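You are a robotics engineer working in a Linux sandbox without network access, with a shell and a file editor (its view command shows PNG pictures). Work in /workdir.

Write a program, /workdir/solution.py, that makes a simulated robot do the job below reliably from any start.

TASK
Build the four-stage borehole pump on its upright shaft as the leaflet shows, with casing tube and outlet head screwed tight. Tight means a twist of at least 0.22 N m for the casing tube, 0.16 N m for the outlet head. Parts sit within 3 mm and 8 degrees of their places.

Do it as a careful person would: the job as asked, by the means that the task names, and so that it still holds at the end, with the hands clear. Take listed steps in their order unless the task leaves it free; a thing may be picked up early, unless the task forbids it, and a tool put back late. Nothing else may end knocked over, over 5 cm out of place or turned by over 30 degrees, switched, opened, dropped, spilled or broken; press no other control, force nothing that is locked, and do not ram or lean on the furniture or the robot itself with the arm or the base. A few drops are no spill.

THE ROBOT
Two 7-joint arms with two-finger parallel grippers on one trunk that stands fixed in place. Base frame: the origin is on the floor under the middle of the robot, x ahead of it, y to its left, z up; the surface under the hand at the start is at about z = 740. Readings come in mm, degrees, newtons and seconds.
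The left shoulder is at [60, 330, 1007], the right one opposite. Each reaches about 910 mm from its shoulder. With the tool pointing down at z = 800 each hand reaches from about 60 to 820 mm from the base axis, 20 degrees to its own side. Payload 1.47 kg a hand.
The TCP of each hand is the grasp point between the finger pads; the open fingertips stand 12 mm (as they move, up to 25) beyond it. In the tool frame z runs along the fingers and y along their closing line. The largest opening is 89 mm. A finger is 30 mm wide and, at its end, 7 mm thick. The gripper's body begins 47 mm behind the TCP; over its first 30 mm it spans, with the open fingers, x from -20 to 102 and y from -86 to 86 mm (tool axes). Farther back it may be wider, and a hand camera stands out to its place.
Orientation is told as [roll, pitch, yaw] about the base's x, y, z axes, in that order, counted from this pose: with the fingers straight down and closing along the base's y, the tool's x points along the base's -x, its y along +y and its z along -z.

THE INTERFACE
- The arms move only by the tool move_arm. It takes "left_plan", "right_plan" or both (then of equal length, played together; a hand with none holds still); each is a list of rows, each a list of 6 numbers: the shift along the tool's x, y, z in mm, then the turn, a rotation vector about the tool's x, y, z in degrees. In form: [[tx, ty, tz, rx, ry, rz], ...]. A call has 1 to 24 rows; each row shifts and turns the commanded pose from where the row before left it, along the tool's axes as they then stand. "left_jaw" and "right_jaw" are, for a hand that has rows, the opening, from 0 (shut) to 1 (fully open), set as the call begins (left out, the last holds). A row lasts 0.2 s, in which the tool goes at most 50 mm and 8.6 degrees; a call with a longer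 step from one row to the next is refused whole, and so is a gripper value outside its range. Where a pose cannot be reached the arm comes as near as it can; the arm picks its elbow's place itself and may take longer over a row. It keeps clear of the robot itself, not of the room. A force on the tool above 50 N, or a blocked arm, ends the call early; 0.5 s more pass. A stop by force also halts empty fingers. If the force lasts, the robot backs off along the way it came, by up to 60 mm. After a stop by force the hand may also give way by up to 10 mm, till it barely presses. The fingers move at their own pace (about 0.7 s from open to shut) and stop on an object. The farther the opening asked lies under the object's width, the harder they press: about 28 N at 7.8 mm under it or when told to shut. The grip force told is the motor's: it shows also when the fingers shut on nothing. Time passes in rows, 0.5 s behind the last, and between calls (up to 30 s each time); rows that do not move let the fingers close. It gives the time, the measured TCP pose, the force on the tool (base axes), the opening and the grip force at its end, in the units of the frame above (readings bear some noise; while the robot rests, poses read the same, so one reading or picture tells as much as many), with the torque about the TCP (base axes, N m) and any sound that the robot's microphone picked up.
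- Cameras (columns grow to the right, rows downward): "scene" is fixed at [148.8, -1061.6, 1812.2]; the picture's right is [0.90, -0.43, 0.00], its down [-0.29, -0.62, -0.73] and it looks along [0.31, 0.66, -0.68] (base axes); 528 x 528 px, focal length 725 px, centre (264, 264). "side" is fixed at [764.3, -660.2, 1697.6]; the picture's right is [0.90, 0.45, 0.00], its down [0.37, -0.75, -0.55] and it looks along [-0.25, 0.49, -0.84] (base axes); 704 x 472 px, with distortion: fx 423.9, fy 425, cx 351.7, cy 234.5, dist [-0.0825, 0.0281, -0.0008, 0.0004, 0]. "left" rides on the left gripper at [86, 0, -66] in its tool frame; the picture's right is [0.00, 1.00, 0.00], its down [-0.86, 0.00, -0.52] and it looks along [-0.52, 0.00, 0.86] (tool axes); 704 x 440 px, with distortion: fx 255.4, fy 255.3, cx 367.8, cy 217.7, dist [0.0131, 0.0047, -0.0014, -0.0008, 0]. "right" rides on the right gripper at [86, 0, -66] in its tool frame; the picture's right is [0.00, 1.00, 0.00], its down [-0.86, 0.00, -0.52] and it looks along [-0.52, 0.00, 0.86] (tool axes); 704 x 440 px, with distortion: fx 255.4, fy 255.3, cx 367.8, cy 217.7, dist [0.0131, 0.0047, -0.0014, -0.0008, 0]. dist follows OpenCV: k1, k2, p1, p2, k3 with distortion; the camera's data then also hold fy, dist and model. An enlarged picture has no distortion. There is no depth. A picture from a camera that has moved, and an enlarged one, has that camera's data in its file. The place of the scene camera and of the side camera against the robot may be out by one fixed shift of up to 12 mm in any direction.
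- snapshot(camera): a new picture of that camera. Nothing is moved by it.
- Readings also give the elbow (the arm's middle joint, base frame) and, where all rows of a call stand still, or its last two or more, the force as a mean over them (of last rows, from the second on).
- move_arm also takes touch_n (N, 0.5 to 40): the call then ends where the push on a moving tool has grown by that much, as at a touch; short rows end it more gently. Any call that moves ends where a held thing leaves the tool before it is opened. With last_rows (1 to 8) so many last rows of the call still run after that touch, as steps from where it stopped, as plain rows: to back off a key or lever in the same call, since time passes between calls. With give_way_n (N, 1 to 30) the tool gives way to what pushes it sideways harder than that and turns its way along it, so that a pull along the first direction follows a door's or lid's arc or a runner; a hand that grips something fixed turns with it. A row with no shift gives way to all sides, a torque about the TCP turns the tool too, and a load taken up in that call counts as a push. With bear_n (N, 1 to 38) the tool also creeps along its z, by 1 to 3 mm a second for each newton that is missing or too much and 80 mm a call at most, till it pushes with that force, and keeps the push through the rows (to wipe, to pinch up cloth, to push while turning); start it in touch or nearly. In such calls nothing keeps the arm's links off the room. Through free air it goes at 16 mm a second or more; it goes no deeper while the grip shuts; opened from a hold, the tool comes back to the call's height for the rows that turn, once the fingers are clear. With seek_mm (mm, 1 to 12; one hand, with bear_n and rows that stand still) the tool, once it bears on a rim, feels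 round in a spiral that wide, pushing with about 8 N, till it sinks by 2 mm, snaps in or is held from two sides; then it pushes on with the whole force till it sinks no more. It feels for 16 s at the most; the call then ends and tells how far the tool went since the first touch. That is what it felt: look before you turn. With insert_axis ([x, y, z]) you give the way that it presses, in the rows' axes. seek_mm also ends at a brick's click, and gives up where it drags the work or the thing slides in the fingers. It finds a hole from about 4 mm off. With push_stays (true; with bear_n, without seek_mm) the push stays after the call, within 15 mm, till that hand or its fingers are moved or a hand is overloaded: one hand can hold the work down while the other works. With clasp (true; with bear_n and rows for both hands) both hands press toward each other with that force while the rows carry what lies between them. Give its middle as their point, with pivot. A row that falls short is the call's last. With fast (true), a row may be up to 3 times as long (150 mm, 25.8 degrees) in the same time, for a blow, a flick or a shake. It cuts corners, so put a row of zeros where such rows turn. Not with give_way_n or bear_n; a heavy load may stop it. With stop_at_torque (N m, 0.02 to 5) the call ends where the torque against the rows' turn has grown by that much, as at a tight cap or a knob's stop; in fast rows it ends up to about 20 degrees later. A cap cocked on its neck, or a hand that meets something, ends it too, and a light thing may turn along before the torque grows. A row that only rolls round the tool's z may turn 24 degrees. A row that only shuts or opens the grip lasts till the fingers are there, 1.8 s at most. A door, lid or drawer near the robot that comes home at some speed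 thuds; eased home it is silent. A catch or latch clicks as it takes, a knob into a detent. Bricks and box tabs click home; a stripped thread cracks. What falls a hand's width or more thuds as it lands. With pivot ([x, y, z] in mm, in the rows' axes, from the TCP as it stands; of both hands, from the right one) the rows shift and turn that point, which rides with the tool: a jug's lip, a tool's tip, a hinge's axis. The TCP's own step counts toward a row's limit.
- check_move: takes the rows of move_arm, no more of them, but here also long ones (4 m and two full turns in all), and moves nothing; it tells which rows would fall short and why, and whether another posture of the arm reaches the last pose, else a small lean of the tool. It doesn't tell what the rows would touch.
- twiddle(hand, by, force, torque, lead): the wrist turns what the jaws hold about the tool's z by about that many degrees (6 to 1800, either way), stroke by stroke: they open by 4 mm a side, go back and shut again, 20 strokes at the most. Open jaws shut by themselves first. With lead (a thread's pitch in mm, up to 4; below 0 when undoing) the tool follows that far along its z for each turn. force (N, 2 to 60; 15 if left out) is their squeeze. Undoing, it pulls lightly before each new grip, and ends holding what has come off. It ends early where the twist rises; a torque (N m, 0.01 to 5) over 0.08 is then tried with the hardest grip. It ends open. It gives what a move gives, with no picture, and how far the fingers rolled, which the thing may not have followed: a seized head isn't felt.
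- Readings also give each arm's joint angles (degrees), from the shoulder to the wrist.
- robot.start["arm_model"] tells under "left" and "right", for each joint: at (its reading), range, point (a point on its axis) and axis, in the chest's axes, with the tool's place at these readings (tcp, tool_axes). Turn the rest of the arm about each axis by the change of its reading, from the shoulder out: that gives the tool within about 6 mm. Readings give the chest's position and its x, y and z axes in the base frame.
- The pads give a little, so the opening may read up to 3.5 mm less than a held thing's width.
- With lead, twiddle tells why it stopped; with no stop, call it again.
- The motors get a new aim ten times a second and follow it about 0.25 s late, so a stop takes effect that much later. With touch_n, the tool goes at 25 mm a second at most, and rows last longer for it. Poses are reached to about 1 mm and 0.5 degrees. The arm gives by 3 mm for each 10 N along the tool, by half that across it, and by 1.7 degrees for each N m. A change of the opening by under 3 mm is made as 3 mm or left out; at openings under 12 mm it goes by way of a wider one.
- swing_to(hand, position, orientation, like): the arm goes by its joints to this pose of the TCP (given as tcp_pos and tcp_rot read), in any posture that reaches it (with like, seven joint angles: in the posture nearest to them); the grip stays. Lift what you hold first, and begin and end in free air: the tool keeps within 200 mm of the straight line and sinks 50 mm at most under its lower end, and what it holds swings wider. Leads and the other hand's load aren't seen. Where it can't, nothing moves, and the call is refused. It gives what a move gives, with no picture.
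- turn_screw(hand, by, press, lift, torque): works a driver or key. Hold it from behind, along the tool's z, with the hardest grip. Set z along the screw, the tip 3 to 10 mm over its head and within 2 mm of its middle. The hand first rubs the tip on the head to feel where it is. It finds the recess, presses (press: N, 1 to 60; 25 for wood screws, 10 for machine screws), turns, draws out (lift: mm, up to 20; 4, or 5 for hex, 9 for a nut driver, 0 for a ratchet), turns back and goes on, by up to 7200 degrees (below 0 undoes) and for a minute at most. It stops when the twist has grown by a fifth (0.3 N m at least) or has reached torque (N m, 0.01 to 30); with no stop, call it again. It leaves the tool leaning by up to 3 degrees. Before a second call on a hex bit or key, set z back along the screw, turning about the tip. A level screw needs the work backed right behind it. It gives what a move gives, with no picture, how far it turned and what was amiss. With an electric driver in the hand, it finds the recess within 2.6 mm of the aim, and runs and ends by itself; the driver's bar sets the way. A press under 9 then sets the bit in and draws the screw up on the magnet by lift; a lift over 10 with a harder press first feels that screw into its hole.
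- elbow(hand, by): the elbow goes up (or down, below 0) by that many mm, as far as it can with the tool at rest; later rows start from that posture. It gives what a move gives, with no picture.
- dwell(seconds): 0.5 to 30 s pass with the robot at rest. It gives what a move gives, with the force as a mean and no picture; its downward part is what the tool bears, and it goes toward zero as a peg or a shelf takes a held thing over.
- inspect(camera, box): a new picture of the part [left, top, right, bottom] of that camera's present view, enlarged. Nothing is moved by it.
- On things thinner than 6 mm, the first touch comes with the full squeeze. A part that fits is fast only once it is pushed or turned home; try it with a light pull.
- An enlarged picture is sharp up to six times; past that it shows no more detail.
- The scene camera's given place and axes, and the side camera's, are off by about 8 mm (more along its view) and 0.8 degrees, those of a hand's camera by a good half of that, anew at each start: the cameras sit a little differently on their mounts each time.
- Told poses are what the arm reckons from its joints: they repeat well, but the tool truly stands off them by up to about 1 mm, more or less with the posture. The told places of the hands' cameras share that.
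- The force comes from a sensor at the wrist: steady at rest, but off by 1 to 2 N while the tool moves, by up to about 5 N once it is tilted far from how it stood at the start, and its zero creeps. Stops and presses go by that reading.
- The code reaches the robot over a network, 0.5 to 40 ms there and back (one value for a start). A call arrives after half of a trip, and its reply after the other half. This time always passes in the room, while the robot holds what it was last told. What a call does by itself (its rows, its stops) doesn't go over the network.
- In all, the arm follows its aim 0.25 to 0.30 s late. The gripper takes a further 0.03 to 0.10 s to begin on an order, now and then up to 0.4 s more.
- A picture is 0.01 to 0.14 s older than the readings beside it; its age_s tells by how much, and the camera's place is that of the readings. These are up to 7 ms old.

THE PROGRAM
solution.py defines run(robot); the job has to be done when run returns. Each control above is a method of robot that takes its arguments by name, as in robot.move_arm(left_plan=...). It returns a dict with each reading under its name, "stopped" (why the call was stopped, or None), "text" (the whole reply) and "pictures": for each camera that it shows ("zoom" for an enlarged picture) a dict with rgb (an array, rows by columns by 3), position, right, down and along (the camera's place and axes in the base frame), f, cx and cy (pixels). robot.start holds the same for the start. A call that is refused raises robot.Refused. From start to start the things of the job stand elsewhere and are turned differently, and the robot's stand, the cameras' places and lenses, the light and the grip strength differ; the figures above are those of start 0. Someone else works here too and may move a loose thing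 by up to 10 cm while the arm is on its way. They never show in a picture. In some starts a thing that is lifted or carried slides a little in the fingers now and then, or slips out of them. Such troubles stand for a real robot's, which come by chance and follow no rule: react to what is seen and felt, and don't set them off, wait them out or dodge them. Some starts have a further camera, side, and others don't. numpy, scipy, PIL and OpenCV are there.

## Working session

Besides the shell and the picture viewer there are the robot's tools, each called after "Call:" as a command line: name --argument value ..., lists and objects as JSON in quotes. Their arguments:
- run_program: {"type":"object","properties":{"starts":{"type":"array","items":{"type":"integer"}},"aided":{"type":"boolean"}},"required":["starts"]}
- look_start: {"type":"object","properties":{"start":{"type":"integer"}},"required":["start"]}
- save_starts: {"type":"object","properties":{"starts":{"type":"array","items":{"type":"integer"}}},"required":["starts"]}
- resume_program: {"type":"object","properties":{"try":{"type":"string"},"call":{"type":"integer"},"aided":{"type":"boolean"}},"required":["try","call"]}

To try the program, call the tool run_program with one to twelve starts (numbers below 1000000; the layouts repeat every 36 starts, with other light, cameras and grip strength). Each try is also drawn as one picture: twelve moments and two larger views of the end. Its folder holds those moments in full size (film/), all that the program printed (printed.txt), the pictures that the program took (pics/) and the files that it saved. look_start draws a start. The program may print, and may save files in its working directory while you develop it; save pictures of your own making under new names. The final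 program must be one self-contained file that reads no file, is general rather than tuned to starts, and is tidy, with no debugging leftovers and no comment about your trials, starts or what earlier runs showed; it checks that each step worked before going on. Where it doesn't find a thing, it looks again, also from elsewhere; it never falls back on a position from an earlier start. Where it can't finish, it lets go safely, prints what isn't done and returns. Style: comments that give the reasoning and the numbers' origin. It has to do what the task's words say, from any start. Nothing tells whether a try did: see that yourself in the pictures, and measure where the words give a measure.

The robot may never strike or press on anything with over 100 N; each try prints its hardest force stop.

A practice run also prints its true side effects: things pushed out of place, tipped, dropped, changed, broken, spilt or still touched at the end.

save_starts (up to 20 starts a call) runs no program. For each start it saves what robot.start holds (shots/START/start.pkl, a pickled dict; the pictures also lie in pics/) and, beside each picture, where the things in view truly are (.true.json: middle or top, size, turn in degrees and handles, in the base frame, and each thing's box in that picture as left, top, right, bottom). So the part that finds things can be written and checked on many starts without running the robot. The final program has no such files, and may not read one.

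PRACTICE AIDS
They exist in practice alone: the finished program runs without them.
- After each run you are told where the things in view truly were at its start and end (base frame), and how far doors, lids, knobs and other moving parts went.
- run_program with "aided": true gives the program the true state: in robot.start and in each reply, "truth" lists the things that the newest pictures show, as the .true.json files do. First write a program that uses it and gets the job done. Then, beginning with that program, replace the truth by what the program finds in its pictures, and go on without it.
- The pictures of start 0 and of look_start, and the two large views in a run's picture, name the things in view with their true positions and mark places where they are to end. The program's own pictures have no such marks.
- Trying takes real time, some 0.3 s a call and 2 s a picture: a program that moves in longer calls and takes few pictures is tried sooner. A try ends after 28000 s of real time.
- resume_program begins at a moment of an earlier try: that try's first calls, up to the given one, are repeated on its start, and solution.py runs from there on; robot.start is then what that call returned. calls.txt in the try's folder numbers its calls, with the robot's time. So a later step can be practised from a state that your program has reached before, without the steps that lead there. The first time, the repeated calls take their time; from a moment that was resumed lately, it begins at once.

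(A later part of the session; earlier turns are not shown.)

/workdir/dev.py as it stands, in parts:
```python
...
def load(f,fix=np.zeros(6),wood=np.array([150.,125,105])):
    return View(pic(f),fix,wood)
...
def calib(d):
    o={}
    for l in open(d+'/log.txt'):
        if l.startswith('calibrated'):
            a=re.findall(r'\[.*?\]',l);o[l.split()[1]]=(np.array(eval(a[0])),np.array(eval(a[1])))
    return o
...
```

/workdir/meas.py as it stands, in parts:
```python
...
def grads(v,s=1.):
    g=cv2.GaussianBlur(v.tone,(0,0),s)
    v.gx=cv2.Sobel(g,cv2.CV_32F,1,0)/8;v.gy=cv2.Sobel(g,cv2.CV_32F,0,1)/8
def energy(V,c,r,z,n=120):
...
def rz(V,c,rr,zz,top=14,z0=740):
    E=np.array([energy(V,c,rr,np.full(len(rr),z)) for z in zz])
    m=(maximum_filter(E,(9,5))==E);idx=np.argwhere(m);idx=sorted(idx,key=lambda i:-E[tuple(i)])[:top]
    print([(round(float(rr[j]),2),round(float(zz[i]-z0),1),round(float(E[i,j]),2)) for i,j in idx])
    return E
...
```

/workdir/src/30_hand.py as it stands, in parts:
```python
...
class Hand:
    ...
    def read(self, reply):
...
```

Call:
resume_program --try "025_start0" --call 576

```text
start 0: the program ran to its end; ended at 793 s after 50 calls; force stops 0; side effects: none; picture: runs/028_start0/film.png
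truly, at the start (base frame, mm): strainer ring middle [465.0, -4.0, 753.0], turned -54.0 degrees; thrust spacer middle [765.0, 145.0, 746.0], turned -2.0 degrees; stage cup middle [673.0, -111.0, 748.0], turned 96.0 degrees; stage impeller middle [682.0, -193.0, 750.0], turned 100.0 degrees; stage diffuser middle [410.0, -97.0, 746.0], turned 165.0 degrees; stage cup middle [636.0, 167.0, 748.0], turned -103.0 degrees; stage impeller middle [660.0, -33.0, 750.0], turned 37.0 degrees; stage diffuser middle [787.0, -406.0, 746.0], turned -4.0 degrees; stage cup middle [337.0, 139.0, 748.0], turned 57.0 degrees; stage impeller middle [500.0, -272.0, 750.0], turned 70.0 degrees; stage diffuser middle [770.0, -204.0, 746.0], turned 54.0 degrees; stage cup middle [665.0, 263.0, 748.0], turned -99.0 degrees; stage impeller middle [367.0, -234.0, 750.0], turned 150.0 degrees; stage diffuser middle [554.0, -164.0, 746.0], turned -37.0 degrees; bearing sleeve middle [457.0, 83.0, 745.0], turned -76.0 degrees; bearing spider middle [718.0, 349.0, 749.0], turned -159.0 degrees
truly, at the end (base frame, mm): strainer ring middle [565.0, -60.0, 775.0], turned -42.0 degrees; valve seat middle [565.0, -60.0, 907.0], turned -163.0 degrees; valve poppet middle [565.0, -60.0, 915.0], turned -9.0 degrees; casing tube middle [565.0, -60.0, 857.0], turned 24.0 degrees; outlet head middle [594.0, -309.0, 761.0], turned 2.0 degrees; leaflet middle [924.0, -30.0, 873.0], turned -90.0 degrees
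0.02 0.03 28.2
1.0 -0.26  ; 2.4 -0.32  ; 4.0 -0.34  ; 5.5 -0.33  ; 6.8 -0.37  ; 8.5 -0.39  ; 9.8 -0.39  ; 11.3 -0.39  ; 12.8 -0.38  ; 14.2 -0.44  ; 15.5 -0.55  ; 17.3 -0.53  ; 18.9 -0.4  ; 20.5 -0.29  ; 25.4 -0.48  ; 30.6 -0.3  ; 35.5 -0.28  ; 39.9 -0.53  ; 45.4 -0.3  ; 50.2 -0.53  ; 55.6 -0.26  ; 60.3 -0.59  ; 65.8 -0.29  ; 70.3 -0.45  ; 75.2 -0.41  ; 80.5 -0.36  ; 85.1 -0.47  ; 90.3 -0.26  ; 95.1 -0.52  ; 100.7 -0.32  ; 105.5 -0.51  ; 110.7 -0.27  ; 115.1 -0.6  ; 120.3 -0.33  ; 125.5 -0.32  ; 130.0 -0.51  ; 135.7 -0.31  ; 140.1 -0.48  ; 145.7 -0.28  ; 150.0 -0.51  ; 155.5 -0.26  ; 159.9 -0.45  ; 165.5 -0.31  ; 170.6 -0.31  ; 175.0 -0.65  ;
```

```bash
cd /workdir; cat > /tmp/b.py <<'E'
exec(open('meas.py').read())
from scipy.optimize import minimize
C=calib('runs/017_start0')
def V(run,n,h): return load(f'runs/{run}_start0/pics/{n:03d}_zoom.png',*C[h])
def go(name,views,p,r,z,zmin,zmax):
    for v in views:grads(v)
    o=minimize(lambda q:-energy(views,q[:2],[q[2]],[q[3]])[0],[*p,r,740+z],method='Nelder-Mead',options=dict(initial_simplex=np.array([*p,r,740+z])+np.vstack([np.zeros(4),np.diag([.3,.3,.2,1])]))).x
    print(name,o);rz(views,o[:2],np.arange(4,32,.05),np.arange(740+zmin,740+zmax,.25),10)
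go('tube',[V('024',595,'right'),V('024',598,'right'),V('023',591,'right')],(541,-419.1),29.5,139,130,146)
go('head',[V('027',640,'right'),V('027',648,'right'),V('027',645,'right')],(594.8,-309),29.8,17,5,48) if os.path.exists('runs/027_start0/pics/645_zoom.png') else print(os.listdir('runs/027_start0/pics'))
go('poppet',[V('022',547,'right'),V('022',550,'right')],(466.3,177.3),17.5,9.2,0,26)
go('seat',[V('022',525,'right'),V('022',528,'right')],(720,42.3),24,12.5,0,16)
go('imp',[V('019',135,'left'),V('019',139,'left')],(367.8,-233.2),21.5,7.7,0,26)
go('spacer',[V('019',70,'left'),V('019',73,'left')],(765.3,145.2),8.3,11.5,0,16)
E
python /tmp/b.py
```

```text
tube [ 541.01 -419.13   30.03  876.57]
[(28.55, 138.0, 0.51), (30.05, 136.5, 0.45), (25.5, 130.0, 0.2), (23.0, 145.8, 0.2), (26.0, 130.0, 0.2), (23.1, 140.2, 0.19), (26.9, 136.5, 0.19), (26.2, 139.0, 0.19), (22.2, 143.2, 0.19), (25.8, 143.5, 0.19)]Traceback (most recent call last):
  File "/tmp/b.py", line 10, in <module>
    go('head',[V('027',640,'right'),V('027',648,'right'),V('027',645,'right')],(594.8,-309),29.8,17,5,48) if os.path.exists('runs/027_start0/pics/645_zoom.png') else print(os.listdir('runs/027_start0/pics'))
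               ~^^^^^^^^^^^^^^^^^^^
  File "/tmp/b.py", line 4, in V
    def V(run,n,h): return load(f'runs/{run}_start0/pics/{n:03d}_zoom.png',*C[h])
                           ~~~~^^^^^^^^^^^^^^^^^^^^^^^^^^^^^^^^^^^^^^^^^^^^^^^^^^
  File "<string>", line 7, in load
  File "<string>", line 5, in pic
FileNotFoundError: [Errno 2] No such file or directory: 'runs/027_start0/pics/640_zoom.json'
```

```bash
cd /workdir; ls runs/027_start0/pics/*.png | tr '\n' ' '; sed -i "s/^go('head'.*/go('head',[V('027',645,'right'),V('027',648,'right')],(594.8,-309),29.8,17,5,48)/" /tmp/b.py; python /tmp/b.py
```

```text
runs/027_start0/pics/641_zoom.png runs/027_start0/pics/645_zoom.png runs/027_start0/pics/648_zoom.png runs/027_start0/pics/652_zoom.png runs/027_start0/pics/658_zoom.png runs/027_start0/pics/662_zoom.png runs/027_start0/pics/666_zoom.png runs/027_start0/pics/671_zoom.png runs/027_start0/pics/673_zoom.png runs/027_start0/pics/679_zoom.png tube [ 541.01 -419.13   30.03  876.57]
[(28.55, 138.0, 0.51), (30.05, 136.5, 0.45), (25.5, 130.0, 0.2), (23.0, 145.8, 0.2), (26.0, 130.0, 0.2), (23.1, 140.2, 0.19), (26.9, 136.5, 0.19), (26.2, 139.0, 0.19), (22.2, 143.2, 0.19), (25.8, 143.5, 0.19)]
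head [ 594.87 -308.86   29.75  756.72]
[(12.5, 43.0, 0.68), (13.05, 19.0, 0.57), (24.3, 21.0, 0.4), (19.85, 41.8, 0.36), (29.75, 16.8, 0.35), (19.5, 46.2, 0.35), (21.0, 38.5, 0.33), (24.8, 9.5, 0.33), (20.65, 40.2, 0.33), (21.45, 34.0, 0.33)]
poppet [466.85 177.76  17.57 748.43]
[(5.05, 21.0, 0.43), (17.55, 8.5, 0.36), (16.3, 15.8, 0.33), (18.05, 0.8, 0.32), (16.8, 20.0, 0.32), (16.5, 24.5, 0.31), (16.75, 8.2, 0.31), (6.0, 19.8, 0.3), (6.05, 10.0, 0.29), (17.25, 0.0, 0.28)]
seat [720.03  42.9   23.78 752.68]
[(12.0, 1.8, 0.55), (11.75, 7.8, 0.54), (26.9, 12.5, 0.53), (19.05, 10.5, 0.47), (23.75, 12.8, 0.41), (24.15, 2.5, 0.37), (23.5, 8.8, 0.33), (25.8, 3.5, 0.32), (26.45, 0.2, 0.32), (26.2, 1.5, 0.32)]
imp [ 368.23 -234.82   21.79  745.91]
[(5.35, 3.2, 0.67), (5.4, 20.0, 0.6), (21.8, 5.8, 0.51), (12.05, 5.5, 0.41), (8.5, 18.2, 0.32), (8.6, 8.2, 0.29), (7.55, 25.8, 0.26), (7.4, 18.8, 0.26), (9.0, 25.8, 0.23), (9.7, 22.2, 0.22)]
spacer [766.14 145.23   6.84 753.72]
[(6.1, 10.2, 0.44), (6.8, 14.0, 0.44), (6.4, 6.0, 0.43), (6.0, 0.5, 0.4), (7.85, 6.5, 0.35), (8.95, 10.8, 0.3), (11.1, 6.5, 0.14), (11.65, 1.8, 0.14), (11.75, 5.0, 0.13), (11.6, 9.5, 0.13)]
```

```bash
cd /workdir; cat > /tmp/b.py <<'E'
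exec(open('meas.py').read())
from scipy.optimize import minimize
C=calib('runs/017_start0')
def V(run,n,h): return load(f'runs/{run}_start0/pics/{n:03d}_zoom.png',*C[h])
def go(name,views,p,r,z,zmin,zmax):
    for v in views:grads(v)
    o=minimize(lambda q:-energy(views,q[:2],[q[2]],[q[3]])[0],[*p,r,740+z],method='Nelder-Mead',options=dict(initial_simplex=np.array([*p,r,740+z])+np.vstack([np.zeros(4),np.diag([.3,.3,.2,1])]))).x
    print(name,o);rz(views,o[:2],np.arange(4,32,.05),np.arange(740+zmin,740+zmax,.25),10)
go('strainer',[V('019',39,'left'),V('019',42,'left')],(466,-5.3),29.5,26,0,30)
go('cup',[V('019',103,'left'),V('019',106,'left')],(637.3,165.7),27,15,0,20)
go('diff',[V('019',169,'left'),V('019',172,'left')],(411.3,-97.5),27,11.3,0,16)
go('spider',[V('022',500,'left'),V('022',503,'left')],(718.9,349.1),27,18.5,0,22)
for n in (47,78,112,144):
    v=V('019',n,'left')
E
python /tmp/b.py
```

```text
strainer [465.79  -4.84  30.12 763.98]
[(28.0, 27.0, 0.54), (30.1, 24.0, 0.52), (29.05, 23.0, 0.51), (30.95, 16.8, 0.4), (28.45, 19.0, 0.38), (27.7, 0.0, 0.32), (25.2, 29.8, 0.24), (26.3, 13.5, 0.24), (25.65, 21.2, 0.23), (25.6, 23.0, 0.23)]
cup [636.88 166.25  26.91 753.8 ]
[(24.9, 9.8, 0.46), (24.5, 14.8, 0.4), (24.75, 0.0, 0.38), (26.6, 3.0, 0.37), (26.85, 14.0, 0.37), (28.35, 9.0, 0.32), (23.0, 17.0, 0.32), (22.8, 17.8, 0.32), (10.15, 0.0, 0.3), (22.3, 9.2, 0.22)]
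diff [411.46 -97.75  27.21 748.97]
[(9.25, 0.0, 0.46), (27.2, 9.0, 0.43), (24.9, 5.5, 0.39), (24.5, 10.2, 0.37), (26.3, 0.0, 0.36), (25.8, 5.0, 0.35), (24.7, 0.0, 0.33), (21.85, 3.8, 0.18), (22.0, 0.5, 0.18), (20.65, 6.2, 0.17)]
spider [719.08 348.93  26.85 757.71]
[(24.65, 14.2, 0.49), (9.0, 9.5, 0.48), (24.05, 19.5, 0.45), (12.9, 9.8, 0.45), (9.0, 0.0, 0.45), (26.9, 17.5, 0.42), (21.25, 1.0, 0.38), (24.65, 0.0, 0.37), (25.3, 5.8, 0.36), (27.65, 2.8, 0.34)]
```

```bash
cd /workdir; ls; ls src runs; wc -l src/*.py dev.py; cat src/10_basics.py src/12_parts.py
```

```text
__pycache__
cal0.py
cal012.pkl
dev.py
exp_tube.py
lg.sh
lib0.py
log.txt
m2.py
map0.pkl
map11.pkl
map13.pkl
map2.pkl
map3.pkl
map5.pkl
map6.pkl
map9.pkl
meas.py
mont.py
pics
runs
shots
solution.py
src
start0
tr.py
v
runs:
002_start1
003_start0
004_start0
005_start0
006_start0
007_start0
008_start0
009_start0
010_start0
011_start0
012_start0
012_start11
012_start13
012_start2
012_start3
012_start5
012_start6
012_start9
013_start0
014_start0
015_start0
016_start0
017_start0
018_start0
019_start0
020_start0
021_start0
022_start0
023_start0
024_start0
025_start0
026_start0
027_start0
028_start0

src:
10_basics.py
12_parts.py
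15_view.py
17_fit.py
18_find.py
20_chain.py
25_room.py
30_hand.py
40_bench.py
50_parts.py
55_stack.py
   62 src/10_basics.py
   54 src/12_parts.py
  138 src/15_view.py
   77 src/17_fit.py
  145 src/18_find.py
   57 src/20_chain.py
   61 src/25_room.py
  175 src/30_hand.py
  104 src/40_bench.py
   63 src/50_parts.py
  108 src/55_stack.py
   67 dev.py
 1111 total
import itertools
from dataclasses import dataclass

import cv2
import numpy as np
from scipy.ndimage import maximum_filter
from scipy.optimize import least_squares
from scipy.spatial.transform import Rotation

BENCH = 740.0       # height of the bench top, from the task
UP = np.array([0.0, 0.0, 1.0])


class Stuck(Exception):
    """A step cannot be finished."""


def note(*words):
    """Development log."""
    print(*[np.round(w * 1.0, 2).tolist() if isinstance(w, (np.ndarray, float)) else w for w in words], file=LOG, flush=True)
LOG = open("log.txt", "w")


# ------------------------------------------------------------------ geometry

def unit(vector):
    return vector / np.linalg.norm(vector, axis=-1, keepdims=True)


def wrap(angle, period=360.0):
    return (angle + period / 2) % period - period / 2


def level(heading):
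    """Horizontal unit vector at this angle from the base's x axis."""
    a = np.radians(heading)
    return np.stack([np.cos(a), np.sin(a), np.zeros_like(a)], -1)


def bearing(vector):
    return np.degrees(np.arctan2(vector[..., 1], vector[..., 0]))


def turn(rotation_vector):
    """Rotation matrix of a rotation vector in degrees."""
    return Rotation.from_rotvec(np.asarray(rotation_vector, float), degrees=True).as_matrix()


def turn_of(matrix):
    return Rotation.from_matrix(matrix).as_rotvec(degrees=True)


def attitude(heading, lean):
    """Tool axes (as columns) with level closing line and the fingers leaning from straight
    down towards the heading. The hand's camera is then on the heading's side, on top."""
    ahead, t = level(heading), np.radians(np.asarray(lean, float))[..., None]
    x, z = ahead * np.cos(t) + UP * np.sin(t), ahead * np.sin(t) - UP * np.cos(t)
    return np.stack([x, np.cross(z, x), z], -1)


def at_height(point, z):
    return np.array([point[0], point[1], z], float)


# --------------------------------------------------------------------- parts

# Colours as ranges of lightness, red over green and blue over green, against the wood's.
WOOD = (-1.0, 0.35), (-0.13, 0.13), (-0.13, 0.15)
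BLUE = (-0.6, 0.6), (-1.2, -0.25), (0.25, 1.0)
RED = (-0.7, 0.5), (0.3, 1.3), (-0.3, 0.3)
GREEN = (-0.5, 0.6), (-1.6, -0.35), (-0.7, -0.05)
BRASS = (-0.7, 0.9), (-0.2, 0.35), (-1.0, -0.07)
WHITE = (0.25, 1.2), (-0.25, 0.05), (-0.06, 0.25)
GREY = (-0.1, 0.9), (-0.25, 0.05), (0.0, 0.25)
BLACK = (-1.8, 0.2), (-0.25, 0.05), (0.0, 0.25)
SHADE = (-2.5, 0.1), (-0.25, 0.3), (-0.7, 0.25)
SLATE = (-0.7, 0.4), (-0.5, -0.1), (0.1, 0.4)
STEEL = (0.15, 1.5), (-0.3, 0.0), (0.0, 0.3)
THIN_STEEL = (-0.3, 1.5), (-0.3, 0.02), (0.02, 0.3)


@dataclass(frozen=True)
class Kind:
    """A kind of round part. Measures are in mm, from pictures; heights count from its foot."""
    name: str
    rings: tuple        # round edges (radius, height) that show from above, the clearest first
    bands: tuple        # (radius, height, colour) of places that tell it from the other kinds
    radius: float
    height: float
    width: float = 0    # across the wall that the fingers hold
    low: float = 0      # the lowest that a finger's corner comes


STRAINER = Kind("strainer ring", ((28.2, 26), (29.5, 26)), ((28.85, 26, THIN_STEEL), (18, 0, SHADE)), 29.5, 26, 59, 15)
SPACER = Kind("thrust spacer", ((6.2, 11.5), (8.3, 11.5)), ((7.3, 11.5, BRASS), (2, 6, SHADE)), 8.3, 12, 16.5, 2.5)
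CUP = Kind("stage cup", ((24.1, 15), (27, 15), (9.5, 3)), ((25.5, 15, BLACK),), 27, 15.5, 54, 4.5)
IMPELLER = Kind("stage impeller", ((21.5, 7.7), (12, 8), (5.4, 21)), ((15, 8, WHITE), (19.5, 8, WHITE)), 21.5, 21, 16.5, 11)
DIFFUSER = Kind("stage diffuser", ((24, 11.3), (27, 11.3), (8.9, 3.8)), ((25.5, 11.3, BLUE),), 27, 11.5, 54, 4)
SLEEVE = Kind("bearing sleeve", ((6, 11), (8.1, 11)), ((7, 11, WHITE), (2, 6, SHADE)), 8.1, 11, 16, 2.5)
SPIDER = Kind("bearing spider", ((24, 18.5), (27, 18.5), (12.5, 14), (8.6, 14)), ((25.5, 18.5, RED),), 27, 18.5, 54, 5)
SEAT = Kind("valve seat", ((24, 12.5), (27, 12.5), (19, 11), (11.8, 7)), ((25.5, 12.5, GREY), (15, 9, GREY)), 27, 12.5, 54, 4)
POPPET = Kind("poppet", ((17.5, 9.2), (5.5, 21.5)), ((12, 9.2, GREEN),), 17.5, 22, 12, 12)
HEAD = Kind("outlet head", ((12.6, 43.3), (20, 43), (29.8, 17)), ((16.3, 43.3, BRASS), (5, 40, SHADE)), 30, 43.5, 42, 27)
BASE = Kind("pump base", ((24, 60), (26.5, 60)), ((15, 48, BRASS), (50, 8, SLATE)), 62, 60)
TUBE = Kind("casing tube", ((28.2, 140), (29.5, 140), (28.2, 0)), (), 29.5, 140, 59, 108)

ROUND_KINDS = BASE, HEAD, STRAINER, SPIDER, DIFFUSER, SEAT, CUP, IMPELLER, POPPET, SPACER, SLEEVE


@dataclass(eq=False)
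class Thing:
    """A part on the bench."""
    kind: Kind
    foot: np.ndarray
    score: float = 1.0
    heading: float = None                     # of the tube's axis while it lies on its side
```

```bash
cd /workdir; cat src/15_view.py src/17_fit.py
```

```text
# ------------------------------------------------------------------ pictures

class View:
    """An enlarged, and so undistorted, picture with its camera.

    `mount` corrects the camera's told place (mm) and axes (degrees). `wood` is the bench's
    colour to this camera: colours are judged against it, which takes out light and colour cast."""

    def __init__(self, picture, mount, wood):
        self.rgb = picture["rgb"]
        self.tone = np.log((self.rgb + 10.0) / (wood + 10.0)).astype(np.float32)
        self.size = np.array(self.rgb.shape[1::-1])
        self.told_place = np.array(picture["position"], float)
        axes = np.array([picture["right"], picture["down"], picture["along"]], float).T
        self.told_axes = Rotation.from_matrix(axes).as_matrix()
        # The told centre counts from the corner of a pixel, array indices from its middle.
        self.lens = np.array([[picture["f"], 0, picture["cx"] - 0.5],
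                              [0, picture["f"], picture["cy"] - 0.5], [0, 0, 1]])
        self.slopes = edge_tensor(self.tone)
        self.correct(mount)

    def correct(self, mount):
        self.place = self.told_place + self.told_axes @ mount[:3]
        self.axes = self.told_axes @ turn(mount[3:6])

    def project(self, points):
        local = (np.asarray(points, float) - self.place) @ self.axes @ self.lens.T
        return local[..., :2] / np.maximum(local[..., 2:], 1e-3)

    def on_plane(self, pixels, z):
        rays = np.c_[pixels, np.ones(len(pixels))] @ np.linalg.inv(self.lens).T @ self.axes.T
        return self.place + rays * ((z - self.place[2]) / rays[:, 2:])

    def shows(self, points, margin=2):
        pixels = self.project(points)
        return ((pixels > margin) & (pixels < self.size - 1 - margin)).all(-1)

    def pixel_size(self, point):
        """Millimetres to a pixel at that point."""
        return (point - self.place) @ self.axes[:, 2] / self.lens[0, 0]

    def plan(self, corner, shape, z, scale=1.0):
        """The level plane at height z redrawn as a map (columns along x, rows along y, `scale`
        mm to a pixel), and the part of that map which the picture covers."""
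        steps = np.column_stack([[scale, 0, 0], [0, scale, 0], at_height(corner, z) - self.place])
        matrix, flags = self.lens @ self.axes.T @ steps, cv2.INTER_LINEAR | cv2.WARP_INVERSE_MAP
        shrink = scale * self.lens[0, 0] / (self.place[2] - z)
        tone = cv2.GaussianBlur(self.tone, (0, 0), shrink / 2.5) if shrink > 1.5 else self.tone
        size = (int(shape[0]), int(shape[1]))
        seen = cv2.warpPerspective(np.full(tone.shape[:2], 255, np.uint8), matrix, size, flags=flags)
        return cv2.warpPerspective(tone, matrix, size, flags=flags, borderMode=cv2.BORDER_REPLICATE), seen == 255


def edge_tensor(tone):
    """For each pixel the squared slope of the colours: as a vector at twice the slope's angle,
    so that dark-to-light and light-to-dark edges are alike, and as its whole size."""
    # The wood's grain and shadows are mostly in lightness, so changes of hue weigh more.
    smooth = cv2.GaussianBlur(colour(tone) * np.float32([1.5, 2, 2]), (0, 0), 0.8)
    dx, dy = (cv2.Sobel(smooth, cv2.CV_32F, *order, scale=1 / 8) for order in ((1, 0), (0, 1)))
    xx, yy, xy = (cv2.transform(product, np.ones((1, 3))) for product in (dx * dx, dy * dy, dx * dy))
    return cv2.GaussianBlur(np.dstack([xx - yy, 2 * xy, xx + yy]), (0, 0), 0.6)


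def sample(image, pixels):
    """Bilinear values of an image at an array of pixels."""
    flat = pixels.reshape(-1, pixels.shape[-2], 2).astype(np.float32)
    values = cv2.remap(image, flat, None, cv2.INTER_LINEAR, borderMode=cv2.BORDER_REPLICATE)
    return values.reshape(pixels.shape[:-1] + image.shape[2:])


def colour(tone):
    """Lightness, red over green and blue over green of a tone, all as logarithms against wood."""
    return np.stack([tone.mean(-1), tone[..., 0] - tone[..., 1], tone[..., 2] - tone[..., 1]], -1)


def is_wood(tone):
    return (np.abs(colour(cv2.GaussianBlur(tone, (0, 0), 1.5))) < [0.5, 0.1, 0.14]).all(-1)


# --------------------------------------------------------------- calibration

FIELD = np.array([[270.0, -700.0], [930.0, 510.0]])      # corners of the bench within reach


def match_grain(views, search):
    """Pixels that show the same speck of wood in two views, as (view, view, pixels, pixels)."""
    half, scale = 12, 0.8                     # patches of 20 mm
    reach = half + int(search / scale)
    maps, pairs = [], []
    for view in views:
        tone, seen = view.plan(FIELD[0], (FIELD[1] - FIELD[0]) / scale, BENCH, scale)
        grain = cv2.GaussianBlur(tone.mean(2), (0, 0), 1) - cv2.GaussianBlur(tone.mean(2), (0, 0), 5)
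        bare = cv2.erode((is_wood(tone) & seen).astype(np.uint8), np.ones((2 * half + 7,) * 2), borderValue=0)
        bare[:reach] = bare[-reach:] = bare[:, :reach] = bare[:, -reach:] = 0
        maps.append((grain, bare))
    for a, b in itertools.combinations(range(len(views)), 2):
        specks = cv2.goodFeaturesToTrack(maps[a][0], 60, 0.05, half, mask=maps[a][1] & maps[b][1], blockSize=9)
        found = []
        for x, y in np.reshape([] if specks is None else specks, (-1, 2)).astype(int):
            likeness = cv2.matchTemplate(maps[b][0][y - reach:y + reach + 1, x - reach:x + reach + 1],
                                         maps[a][0][y - half:y + half + 1, x - half:x + half + 1],
                                         cv2.TM_CCOEFF_NORMED)
            _, best, _, (u, v) = cv2.minMaxLoc(likeness)
            if best > 0.8 and 0 < min(u, v) and max(u, v) < len(likeness) - 1:
                offset = summit(likeness[v - 1:v + 2, u - 1:u + 2])
                if np.abs(offset).max() < 1:
                    found.append([[x, y], np.array([x + u, y + v]) + half - reach + offset])
        if len(found) > 3:
            points = np.insert(FIELD[0] + scale * np.array(found), 2, BENCH, -1)
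            pairs.append((views[a], views[b], views[a].project(points[:, 0]), views[b].project(points[:, 1])))
    return pairs


def summit(w):
    """Where the paraboloid through 3 by 3 values has its top, from their middle."""
    twist = (w[2, 2] + w[0, 0] - w[0, 2] - w[2, 0]) / 4
    bend = np.array([[w[1, 2] + w[1, 0] - 2 * w[1, 1], twist], [twist, w[2, 1] + w[0, 1] - 2 * w[1, 1]]])
    return -np.linalg.pinv(bend) @ [w[1, 2] - w[1, 0], w[2, 1] - w[0, 1]] / 2


def calibrate(views):
    """The camera's error on its mount: the one at which views from different headings and leans
    agree on where the wood's specks are. The views are corrected by it. Also returns the median
    disagreement that is left, in mm."""
    def misses(mount):
        for view in views:
            view.correct(mount)
        apart = [(a.on_plane(in_a, BENCH) - b.on_plane(in_b, BENCH))[:, :2].ravel() for a, b, in_a, in_b in pairs]
        return np.concatenate(apart + [mount / [50, 50, 50, 5, 5, 5]])

    mount = np.zeros(6)
    for search in (20, 4):                    # the told mount can put a speck 15 mm off
        pairs = match_grain(views, search)
        mount = least_squares(misses, mount, loss="soft_l1", f_scale=0.3).x
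    left = np.abs(misses(mount))
    return mount, np.median(left) if len(left) > 200 else np.inf


# ------------------------------------------------- fitting outlines to edges

FAINT_EDGE = 0.05       # slope of the log colours per pixel at which an edge counts half


def on_edges(view, points, onward, slopes, power=1.0):
    """How well curves lie on edges that run their way, per point. `onward` is each point moved
    a little along its curve. With power 1 any clear edge counts as 1, whatever its contrast;
    with a lower power strong edges count more, which makes the best place stand out sharper."""
    pixels = view.project(points)
    dx, dy = np.moveaxis(unit(view.project(onward) - pixels + 1e-9), -1, 0)
    slope = sample(slopes, pixels)
    across = slope[..., 0] * (dy * dy - dx * dx) - slope[..., 1] * 2 * dx * dy
    inside = ((pixels > 1) & (pixels < view.size - 2)).all(-1)
    return inside * across / (slope[..., 2] + FAINT_EDGE ** 2) ** power


def fit(views, outline, start, reach, rounds=4):
    """The values at which outline(values, view) lies best on the views' edges, and a score of
    up to 1. It searches a grid within `reach` of the start (the first value is in mm), then
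    ever finer ones; edges are widened to suit each grid, so that none falls between its points."""
    best, step = np.array(start, float), np.array(reach, float) / 3
    grid = np.array(list(itertools.product(*[range(-3, 4) if size else [0] for size in step])))
    for _ in range(rounds):
        values, total = best + grid * step, 0
        for view in views:
            points, onward = outline(values, view)
            blur = 0.4 * step[0] / view.pixel_size(points[len(grid) // 2].mean(0))
            slopes = cv2.GaussianBlur(view.slopes, (0, 0), blur) if blur > 0.5 else view.slopes
            total = total + on_edges(view, points, onward, slopes, 0.75).mean(-1)
        best, step = values[np.argmax(total)], step / 3
    return best, np.mean([on_edges(view, *outline(best[None], view), view.slopes).mean() for view in views])


def circle(radius, height, count=48):
    return radius * level(np.arange(count) * 360 / count) + height * UP


def round_outline(rings):
    """Outline of level circles (radius, height) round an upright axis; values: its foot."""
    shape = np.vstack([circle(radius, height) for radius, height in rings])
    return lambda feet, view: (feet[:, None] + shape, feet[:, None] + shape @ turn(UP).T)


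def polygon_outline(sides, apothem):
    """Outline of a level regular polygon; values: its middle and the heading of one of its flats."""
    along = np.tile(np.linspace(-0.8, 0.8, 9), sides)[:, None] * apothem * np.tan(np.pi / sides)

    def outline(values, view):
        normals = values[:, 3:] + np.repeat(np.arange(sides) * 360 / sides, 9)
        points = values[:, None, :3] + apothem * level(normals) + along * level(normals + 90)
        return points, points + 0.1 * level(normals + 90)
    return outline


TUBE_RADIUS, TUBE_LENGTH = 29.5, 140.0


def lying_tube_outline(values, view):
    """Outline of the tube on its side; values: x and y of its middle, and its heading."""
    middle = np.insert(values[:, :2], 2, BENCH + TUBE_RADIUS, 1)[:, None]
    axis, across = level(values[:, 2:]), level(values[:, 2:] + 90)
    # Seen along the axis, the camera stands at this angle round the tube, and sees this far round.
    aside, above = np.sum((view.place - middle) * across, -1), view.place[2] - middle[..., 2]
    facing, half = np.arctan2(above, aside), np.arccos(TUBE_RADIUS / np.hypot(above, aside))
    ends, flanks = np.linspace(-0.9, 0.9, 16), np.linspace(-0.95, 0.95, 24)
    lengthwise = np.r_[-np.ones(16), np.ones(16), flanks, flanks]
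    roundwise = np.r_[ends, ends, -np.ones(24), np.ones(24)]
    on_end = np.arange(80) < 32

    def surface(lengthwise, roundwise):
        angle = (facing + half * roundwise)[..., None]
        return (middle + axis * lengthwise[:, None] * TUBE_LENGTH / 2
                + TUBE_RADIUS * (across * np.cos(angle) + UP * np.sin(angle)))
    return surface(lengthwise, roundwise), surface(lengthwise + 0.01 * ~on_end, roundwise + 0.01 * on_end)
```

```bash
cd /workdir; cat src/18_find.py src/20_chain.py src/25_room.py
```

```text
# -------------------------------------------------------------- finding things

def within(colours, ranges):
    return ((colours > np.array(ranges)[:, 0]) & (colours < np.array(ranges)[:, 1])).all(-1)


def colour_at(view, points):
    return np.median(colour(sample(view.tone, view.project(points)[None])[0]), 0)


def ring_places(view, kind):
    """Feet of whatever shows rings of the size of this kind's clearest ones, at their height."""
    height = kind.rings[0][1]
    covered = view.on_plane(np.array([[0, 0], [1, 0], [0, 1], [1, 1]]) * view.size, BENCH + height)[:, :2]
    low, high = np.maximum(covered.min(0), FIELD[0]), np.minimum(covered.max(0), FIELD[1])
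    if (high - low).min() < 20:
        return []
    tone, seen = view.plan(low, high - low, BENCH + height)
    slopes = edge_tensor(tone)
    slopes *= (seen / (slopes[..., 2] + FAINT_EDGE ** 2))[..., None]
    y, x = np.mgrid[-32:33, -32:33]
    rings = sum(np.exp(-2 * (np.hypot(x, y) - r) ** 2) / r for r, z in kind.rings if abs(z - height) < 1)
    rings, twice = rings / rings.sum(), 2 * np.arctan2(y, x)
    score = (cv2.filter2D(slopes[..., 0], -1, rings * np.cos(twice))
             + cv2.filter2D(slopes[..., 1], -1, rings * np.sin(twice)))
    rows, columns = np.nonzero((score > 0.45) & (score == maximum_filter(score, 15)))
    return [at_height(low + place, BENCH) for place in zip(columns, rows)]


def likeness(view, kind, foot):
    """How well the view shows this kind of part standing there: about 0.7 to 1 for the real one."""
    if not all(within(colour_at(view, foot + circle(r, z)), ranges) for r, z, ranges in kind.bands):
        return 0.0
    return on_edges(view, *round_outline(kind.rings)(foot[None], view), view.slopes).mean()


def confirm(views, kind, foot):
    """The part at its best place near there, scored by the two best views of the place: a ring
    at another height fits in one view only, and in the others something may hide the part."""
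    top = circle(kind.rings[0][0], kind.rings[0][1], 8)
    views = [view for view in views if view.shows(foot + top).all()] or views
    foot, _ = fit(views, round_outline(kind.rings), foot, (1.5, 1.5, 0), 1)
    scores = sorted(likeness(view, kind, foot) for view in views)
    return Thing(kind, foot, np.mean(scores[-2:]))


def find_round_things(views, kinds=ROUND_KINDS):
    """The round parts that stand on the bench in these views."""
    sightings = []
    for kind, view in itertools.product(kinds, views):
        for foot in ring_places(view, kind):
            # Wood all round tells a part from a picture on the leaflet or a bolt on the base.
            if kind is BASE or within(colour_at(view, foot + circle(kind.radius + 7, 0)), WOOD):
                if likeness(view, kind, foot) > 0.5:
                    sightings.append(confirm(views, kind, foot))
    things = []
    # Large parts go first, since their hubs and holes can look like small parts.
    for sighting in sorted(sightings, key=lambda s: (s.kind.radius < 10, -s.score)):
        if sighting.score > 0.55 and all(
                np.linalg.norm(sighting.foot - other.foot) > sighting.kind.radius + other.kind.radius - 6
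                for other in things):
            things.append(sighting)
    return things


def colour_map(views, ranges, z=BENCH):
    """On a map of the field with 2 mm cells, the share of the views that show this colour."""
    plans = [view.plan(FIELD[0], (FIELD[1] - FIELD[0]) / 2, z, 2.0) for view in views]
    votes = sum(within(colour(tone), ranges) & seen for tone, seen in plans)
    return votes / np.maximum(sum(seen for _, seen in plans), 1)


def patches(mask, fill, least):
    """The connected patches of such a map as lists of points, the largest first. Gaps under
    `fill` mm are closed, and what is narrower than `least` mm is left out."""
    mask = mask.astype(np.uint8)
    for operation, size in ((cv2.MORPH_CLOSE, fill), (cv2.MORPH_OPEN, least)):
        mask = cv2.morphologyEx(mask, operation, cv2.getStructuringElement(cv2.MORPH_ELLIPSE, (size // 4 * 2 + 1,) * 2))
    count, labels = cv2.connectedComponents(mask)
    return sorted((FIELD[0] + 2.0 * np.argwhere(labels.T == label) for label in range(1, count)), key=len, reverse=True)


def find_leaflet(views):
    """The middle of the leaflet's foot and the heading in which it leans away, or None. On a map
    of the bench, its paper begins along its foot in every view from in front."""
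    white = colour_map(views, WHITE) > 0.3
    paper = patches(white, 10, 60)
    if not paper or len(paper[0]) < 3000:
        return None

    def sharpest_start(heading):
        depths = np.sort(paper[0] @ level(heading)[:2])
        lines = np.arange(depths[0], depths[-1], 1.0)
        before, at, behind = (np.searchsorted(depths, lines + offset) for offset in (-10, 0, 10))
        rise = behind - 2 * at + before
        return rise.max(), lines[rise.argmax()], heading
    _, depth, heading = max(sharpest_start(heading) for heading in np.arange(-30.0, 30.0, 0.5))
    # The margin along the foot bears no print, and so shows the whole width.
    points = FIELD[0] + 2.0 * np.argwhere(white.T)
    along = points[np.abs(points @ level(heading)[:2] - depth - 6) < 4] @ level(heading + 90)[:2]
    middle = max(np.arange(-400.0, 400.0, 2), key=lambda middle: np.sum(np.abs(along - middle) < LEAFLET_WIDTH / 2))
    return depth * level(heading) + middle * level(heading + 90) + BENCH * UP, heading


def find_plate(views, axis):
    """Blocks for the pump's square plate, which is turned as its four white bolts are."""
    ring = axis + circle(71, 8, 360)
    white = sum(within(colour(sample(view.tone, view.project(ring)[None])[0]), WHITE) * view.shows(ring) for view in views)
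    diagonal = np.angle(white @ np.exp(4j * np.radians(np.arange(360))), deg=True) / 4
    return [block(axis, 5, 0, 120, 120, diagonal + 45)] + [
        block(axis + 71 * level(diagonal + quarter), 9, 6) for quarter in (0, 90, 180, 270)]


def find_trays(views):
    """Blocks for red things that are much larger than the spider."""
    boxes = [cv2.minAreaRect(points.astype(np.float32))
             for points in patches(colour_map(views, RED, BENCH + 20) > 0.5, 20, 70)]
    return [block(middle, 35, 3, *size, heading) for middle, size, heading in boxes]


def find_lying_tube(views, room):
    """The tube on its side, or None. Its bright streak says about where; its edges say the rest.
    `room` holds the other things, which may be as bright."""
    middle_height = BENCH + TUBE_RADIUS
    found = []
    for view in views:
        for points in patches(colour_map([view], STEEL, middle_height + 20) > 0.5, 6, 10)[:5]:
            middle = at_height(points.mean(0), middle_height)
            if 120 < len(points) < 2500 and room.gaps(at_height(middle, BENCH + 1), 0) > 15:
                direction = np.linalg.eigh(np.cov(points.T))[1][:, 1]
                found.append((len(points), middle, bearing(direction)))
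    tubes = []
    for _, middle, heading in sorted(found, key=lambda streak: -streak[0])[:4]:
        showing = [view for view in views if view.shows(middle, 30)]
        if showing:
            rough, _ = fit(showing, lying_tube_outline, (*middle[:2], heading), (30, 30, 15), 1)
            tubes.append(fit_lying_tube(showing, rough, 10))
    return max((tube for tube in tubes if tube.score > 0.3), key=lambda tube: tube.score, default=None)


def fit_lying_tube(views, guess, reach):
    (x, y, heading), score = fit(views, lying_tube_outline, guess, (reach, reach, reach * 0.6))
    return Thing(TUBE, np.array([x, y, BENCH]), score, heading)


# ---------------------------------------------------------------- kinematics

class Chain:
    """One arm's kinematics, for many postures at once; used to choose postures and check room."""

    def __init__(self, model, chest, side):
        self.side = side                      # +1 for the left arm, -1 for the right one
        self.home = np.array(model["at"])
        self.limits = np.array(model["range"])
        self.points = np.array(model["point"]) + chest
        self.axes = unit(np.array(model["axis"]))
        self.tcp = np.array(model["tcp"]) + chest
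        self.tool = Rotation.from_matrix(np.array(model["tool_axes"]).T).as_matrix()
        self.shoulder = self.points[0]

    def forward(self, joints):
        """TCP, tool axes, and each joint's point and axis, for rows of joint angles."""
        n = len(joints)
        rot, shift = np.tile(np.eye(3), (n, 1, 1)), np.zeros((n, 3))
        points, axes = np.empty((n, 7, 3)), np.empty((n, 7, 3))
        for i in range(7):
            points[:, i], axes[:, i] = rot @ self.points[i] + shift, rot @ self.axes[i]
            rot = rot @ turn(np.outer(joints[:, i] - self.home[i], self.axes[i]))
            shift = points[:, i] - rot @ self.points[i]
        return rot @ self.tcp + shift, rot @ self.tool, points, axes

    def solve(self, tcp, tool, near=None):
        """Postures for rows of poses, and which of them are reached with room to spare.

        Of all postures that reach a pose, this takes the one with the elbow up and the wrist
        least twisted, or with `near` the one next to that posture."""
        tcp, tool = np.reshape(tcp, (-1, 3)), np.reshape(tool, (-1, 3, 3))
        if near is None:
            # 247 mm lie between TCP and wrist along the tool.
            azimuth = bearing(tcp - 247 * tool[:, :, 2] - self.shoulder)
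            twist = wrap(bearing(tool[:, :, 1]) + 90 - azimuth)
            joints = np.tile([0.0, 15, 0, 110, 0, 45, 0], (len(tcp), 1))
            joints[:, 0], joints[:, 6] = -self.side * azimuth, self.side * twist
            liked, weight = np.zeros(7), np.array([0, 0, 1, 0, 0.5, 0, 0.05])
        else:
            joints = np.array(np.broadcast_to(near, (len(tcp), 7)), float)
            liked, weight = joints.copy(), np.full(7, 0.3)
        for step in range(40):
            p, rot, points, axes = self.forward(joints)
            # Lengths count in units of 200 mm, so that they weigh about as much as radians.
            miss = np.c_[(tcp - p) / 200, np.radians(turn_of(tool @ rot.transpose(0, 2, 1)))]
            jac = np.concatenate([np.cross(axes, p[:, None] - points) / 200, axes], 2)
            inverse = jac @ np.linalg.inv(jac.transpose(0, 2, 1) @ jac + 2e-3 * np.eye(6))
            pull = np.radians(liked - joints)[..., None] * weight[:, None] * (step < 30)
            move = (inverse @ (miss[..., None] - jac.transpose(0, 2, 1) @ pull) + pull)[..., 0]
            move /= np.maximum(1, np.abs(move).max(1, keepdims=True) / 0.3)
            joints = np.clip(joints + np.degrees(move), *self.limits.T)
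        spare = np.minimum(joints - self.limits[:, 0], self.limits[:, 1] - joints).min(1)
        # The arm is fully stretched with joint 4 at 23 degrees.
        return joints, (np.abs(miss).max(1) < 0.005) & (spare > 10) & (joints[:, 3] > 40)


# ----------------------------------------------------------------- clearance

FULL_OPENING = 88.8
FINGER_HALF_WIDTH = 15.0


def finger_reach(opening):
    """How far the fingertips stand beyond the TCP. The fingers ride on 55 mm links that are
    upright at 20 mm opening, which gives the stated 12 mm when open and 25 mm at most."""
    return 25 - 54.8 + np.sqrt(54.8 ** 2 - (opening / 2 - 10) ** 2)


def hand_balls(opening):
    """Balls (x, y, z, radius in the tool's frame) that wrap the hand; the fingers' come first."""
    tip, pad = finger_reach(opening), opening / 2
    finger = [(x, pad + 3.5, tip - 4, 4.5) for x in (-11, -4, 4, 11)]
    finger += [(x, pad + 6, tip - back, 7.5) for x in (-8, 8) for back in (14, 28)]
    link = [(0, pad + 12, tip - 46, 12), (0, 44 + opening / 3, -43 - opening / 4.5, 15)]
    body = [(0, y, -68, 23) for y in (-32, 0, 32)] + [(0, y, -100, 29) for y in (-24, 24)]
    body += [(20, y, -59, 15) for y in (-14, 0, 14)]                    # the palm's front edge
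    body += [(0, 0, -135, 42), (0, 0, -185, 45), (0, 0, -240, 50)]
    body += [(-38, 0, -95, 27), (90, 0, -75, 20), (62, 0, -97, 12)]     # back box, camera, its stick
    return np.array([(x, s * y, z, r) for x, y, z, r in finger + link for s in (1, -1)] + body)


FINGER_BALLS = 16


def block(foot, height, radius=0.0, length=0.0, width=0.0, heading=0.0):
    """An upright obstacle: a rectangle with `radius` added all round, or just a round post."""
    return np.array(foot[:2]), BENCH + height, radius, np.array([length, width]) / 2, turn(heading * UP)[:2, :2]


class Room:
    """What stands on the bench: blocks and the leaning leaflet."""

    def __init__(self, blocks, leaflet=None):
        self.blocks = blocks
        self.leaflet = leaflet                # middle of its foot, and the heading away from the robot

    def gaps(self, centres, radii):
        """Each ball's distance from the nearest thing, the bench top aside."""
        gap = np.full(centres.shape[:-1], 500.0)
        for middle, top, radius, half, axes in self.blocks:
            beside = np.linalg.norm(np.maximum(np.abs((centres[..., :2] - middle) @ axes) - half, 0), axis=-1) - radius
            above = centres[..., 2] - top
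            outside = np.hypot(np.maximum(beside, 0), np.maximum(above, 0))
            gap = np.minimum(gap, outside + np.minimum(np.maximum(beside, above), 0))
        if self.leaflet is not None:
            foot, heading = self.leaflet
            back, along = (centres - foot) @ level(heading), (centres - foot) @ level(heading + 90)
            up, lean = centres[..., 2] - BENCH, np.radians(LEAFLET_LEAN)
            faces = np.stack([up * np.sin(lean) - back * np.cos(lean),
                              np.abs(along) - LEAFLET_WIDTH / 2, up - LEAFLET_HEIGHT])
            gap = np.minimum(gap, faces.max(0))
        return gap - radii


LEAFLET_WIDTH, LEAFLET_HEIGHT, LEAFLET_LEAN = 420.0, 270.0, 30.0
```

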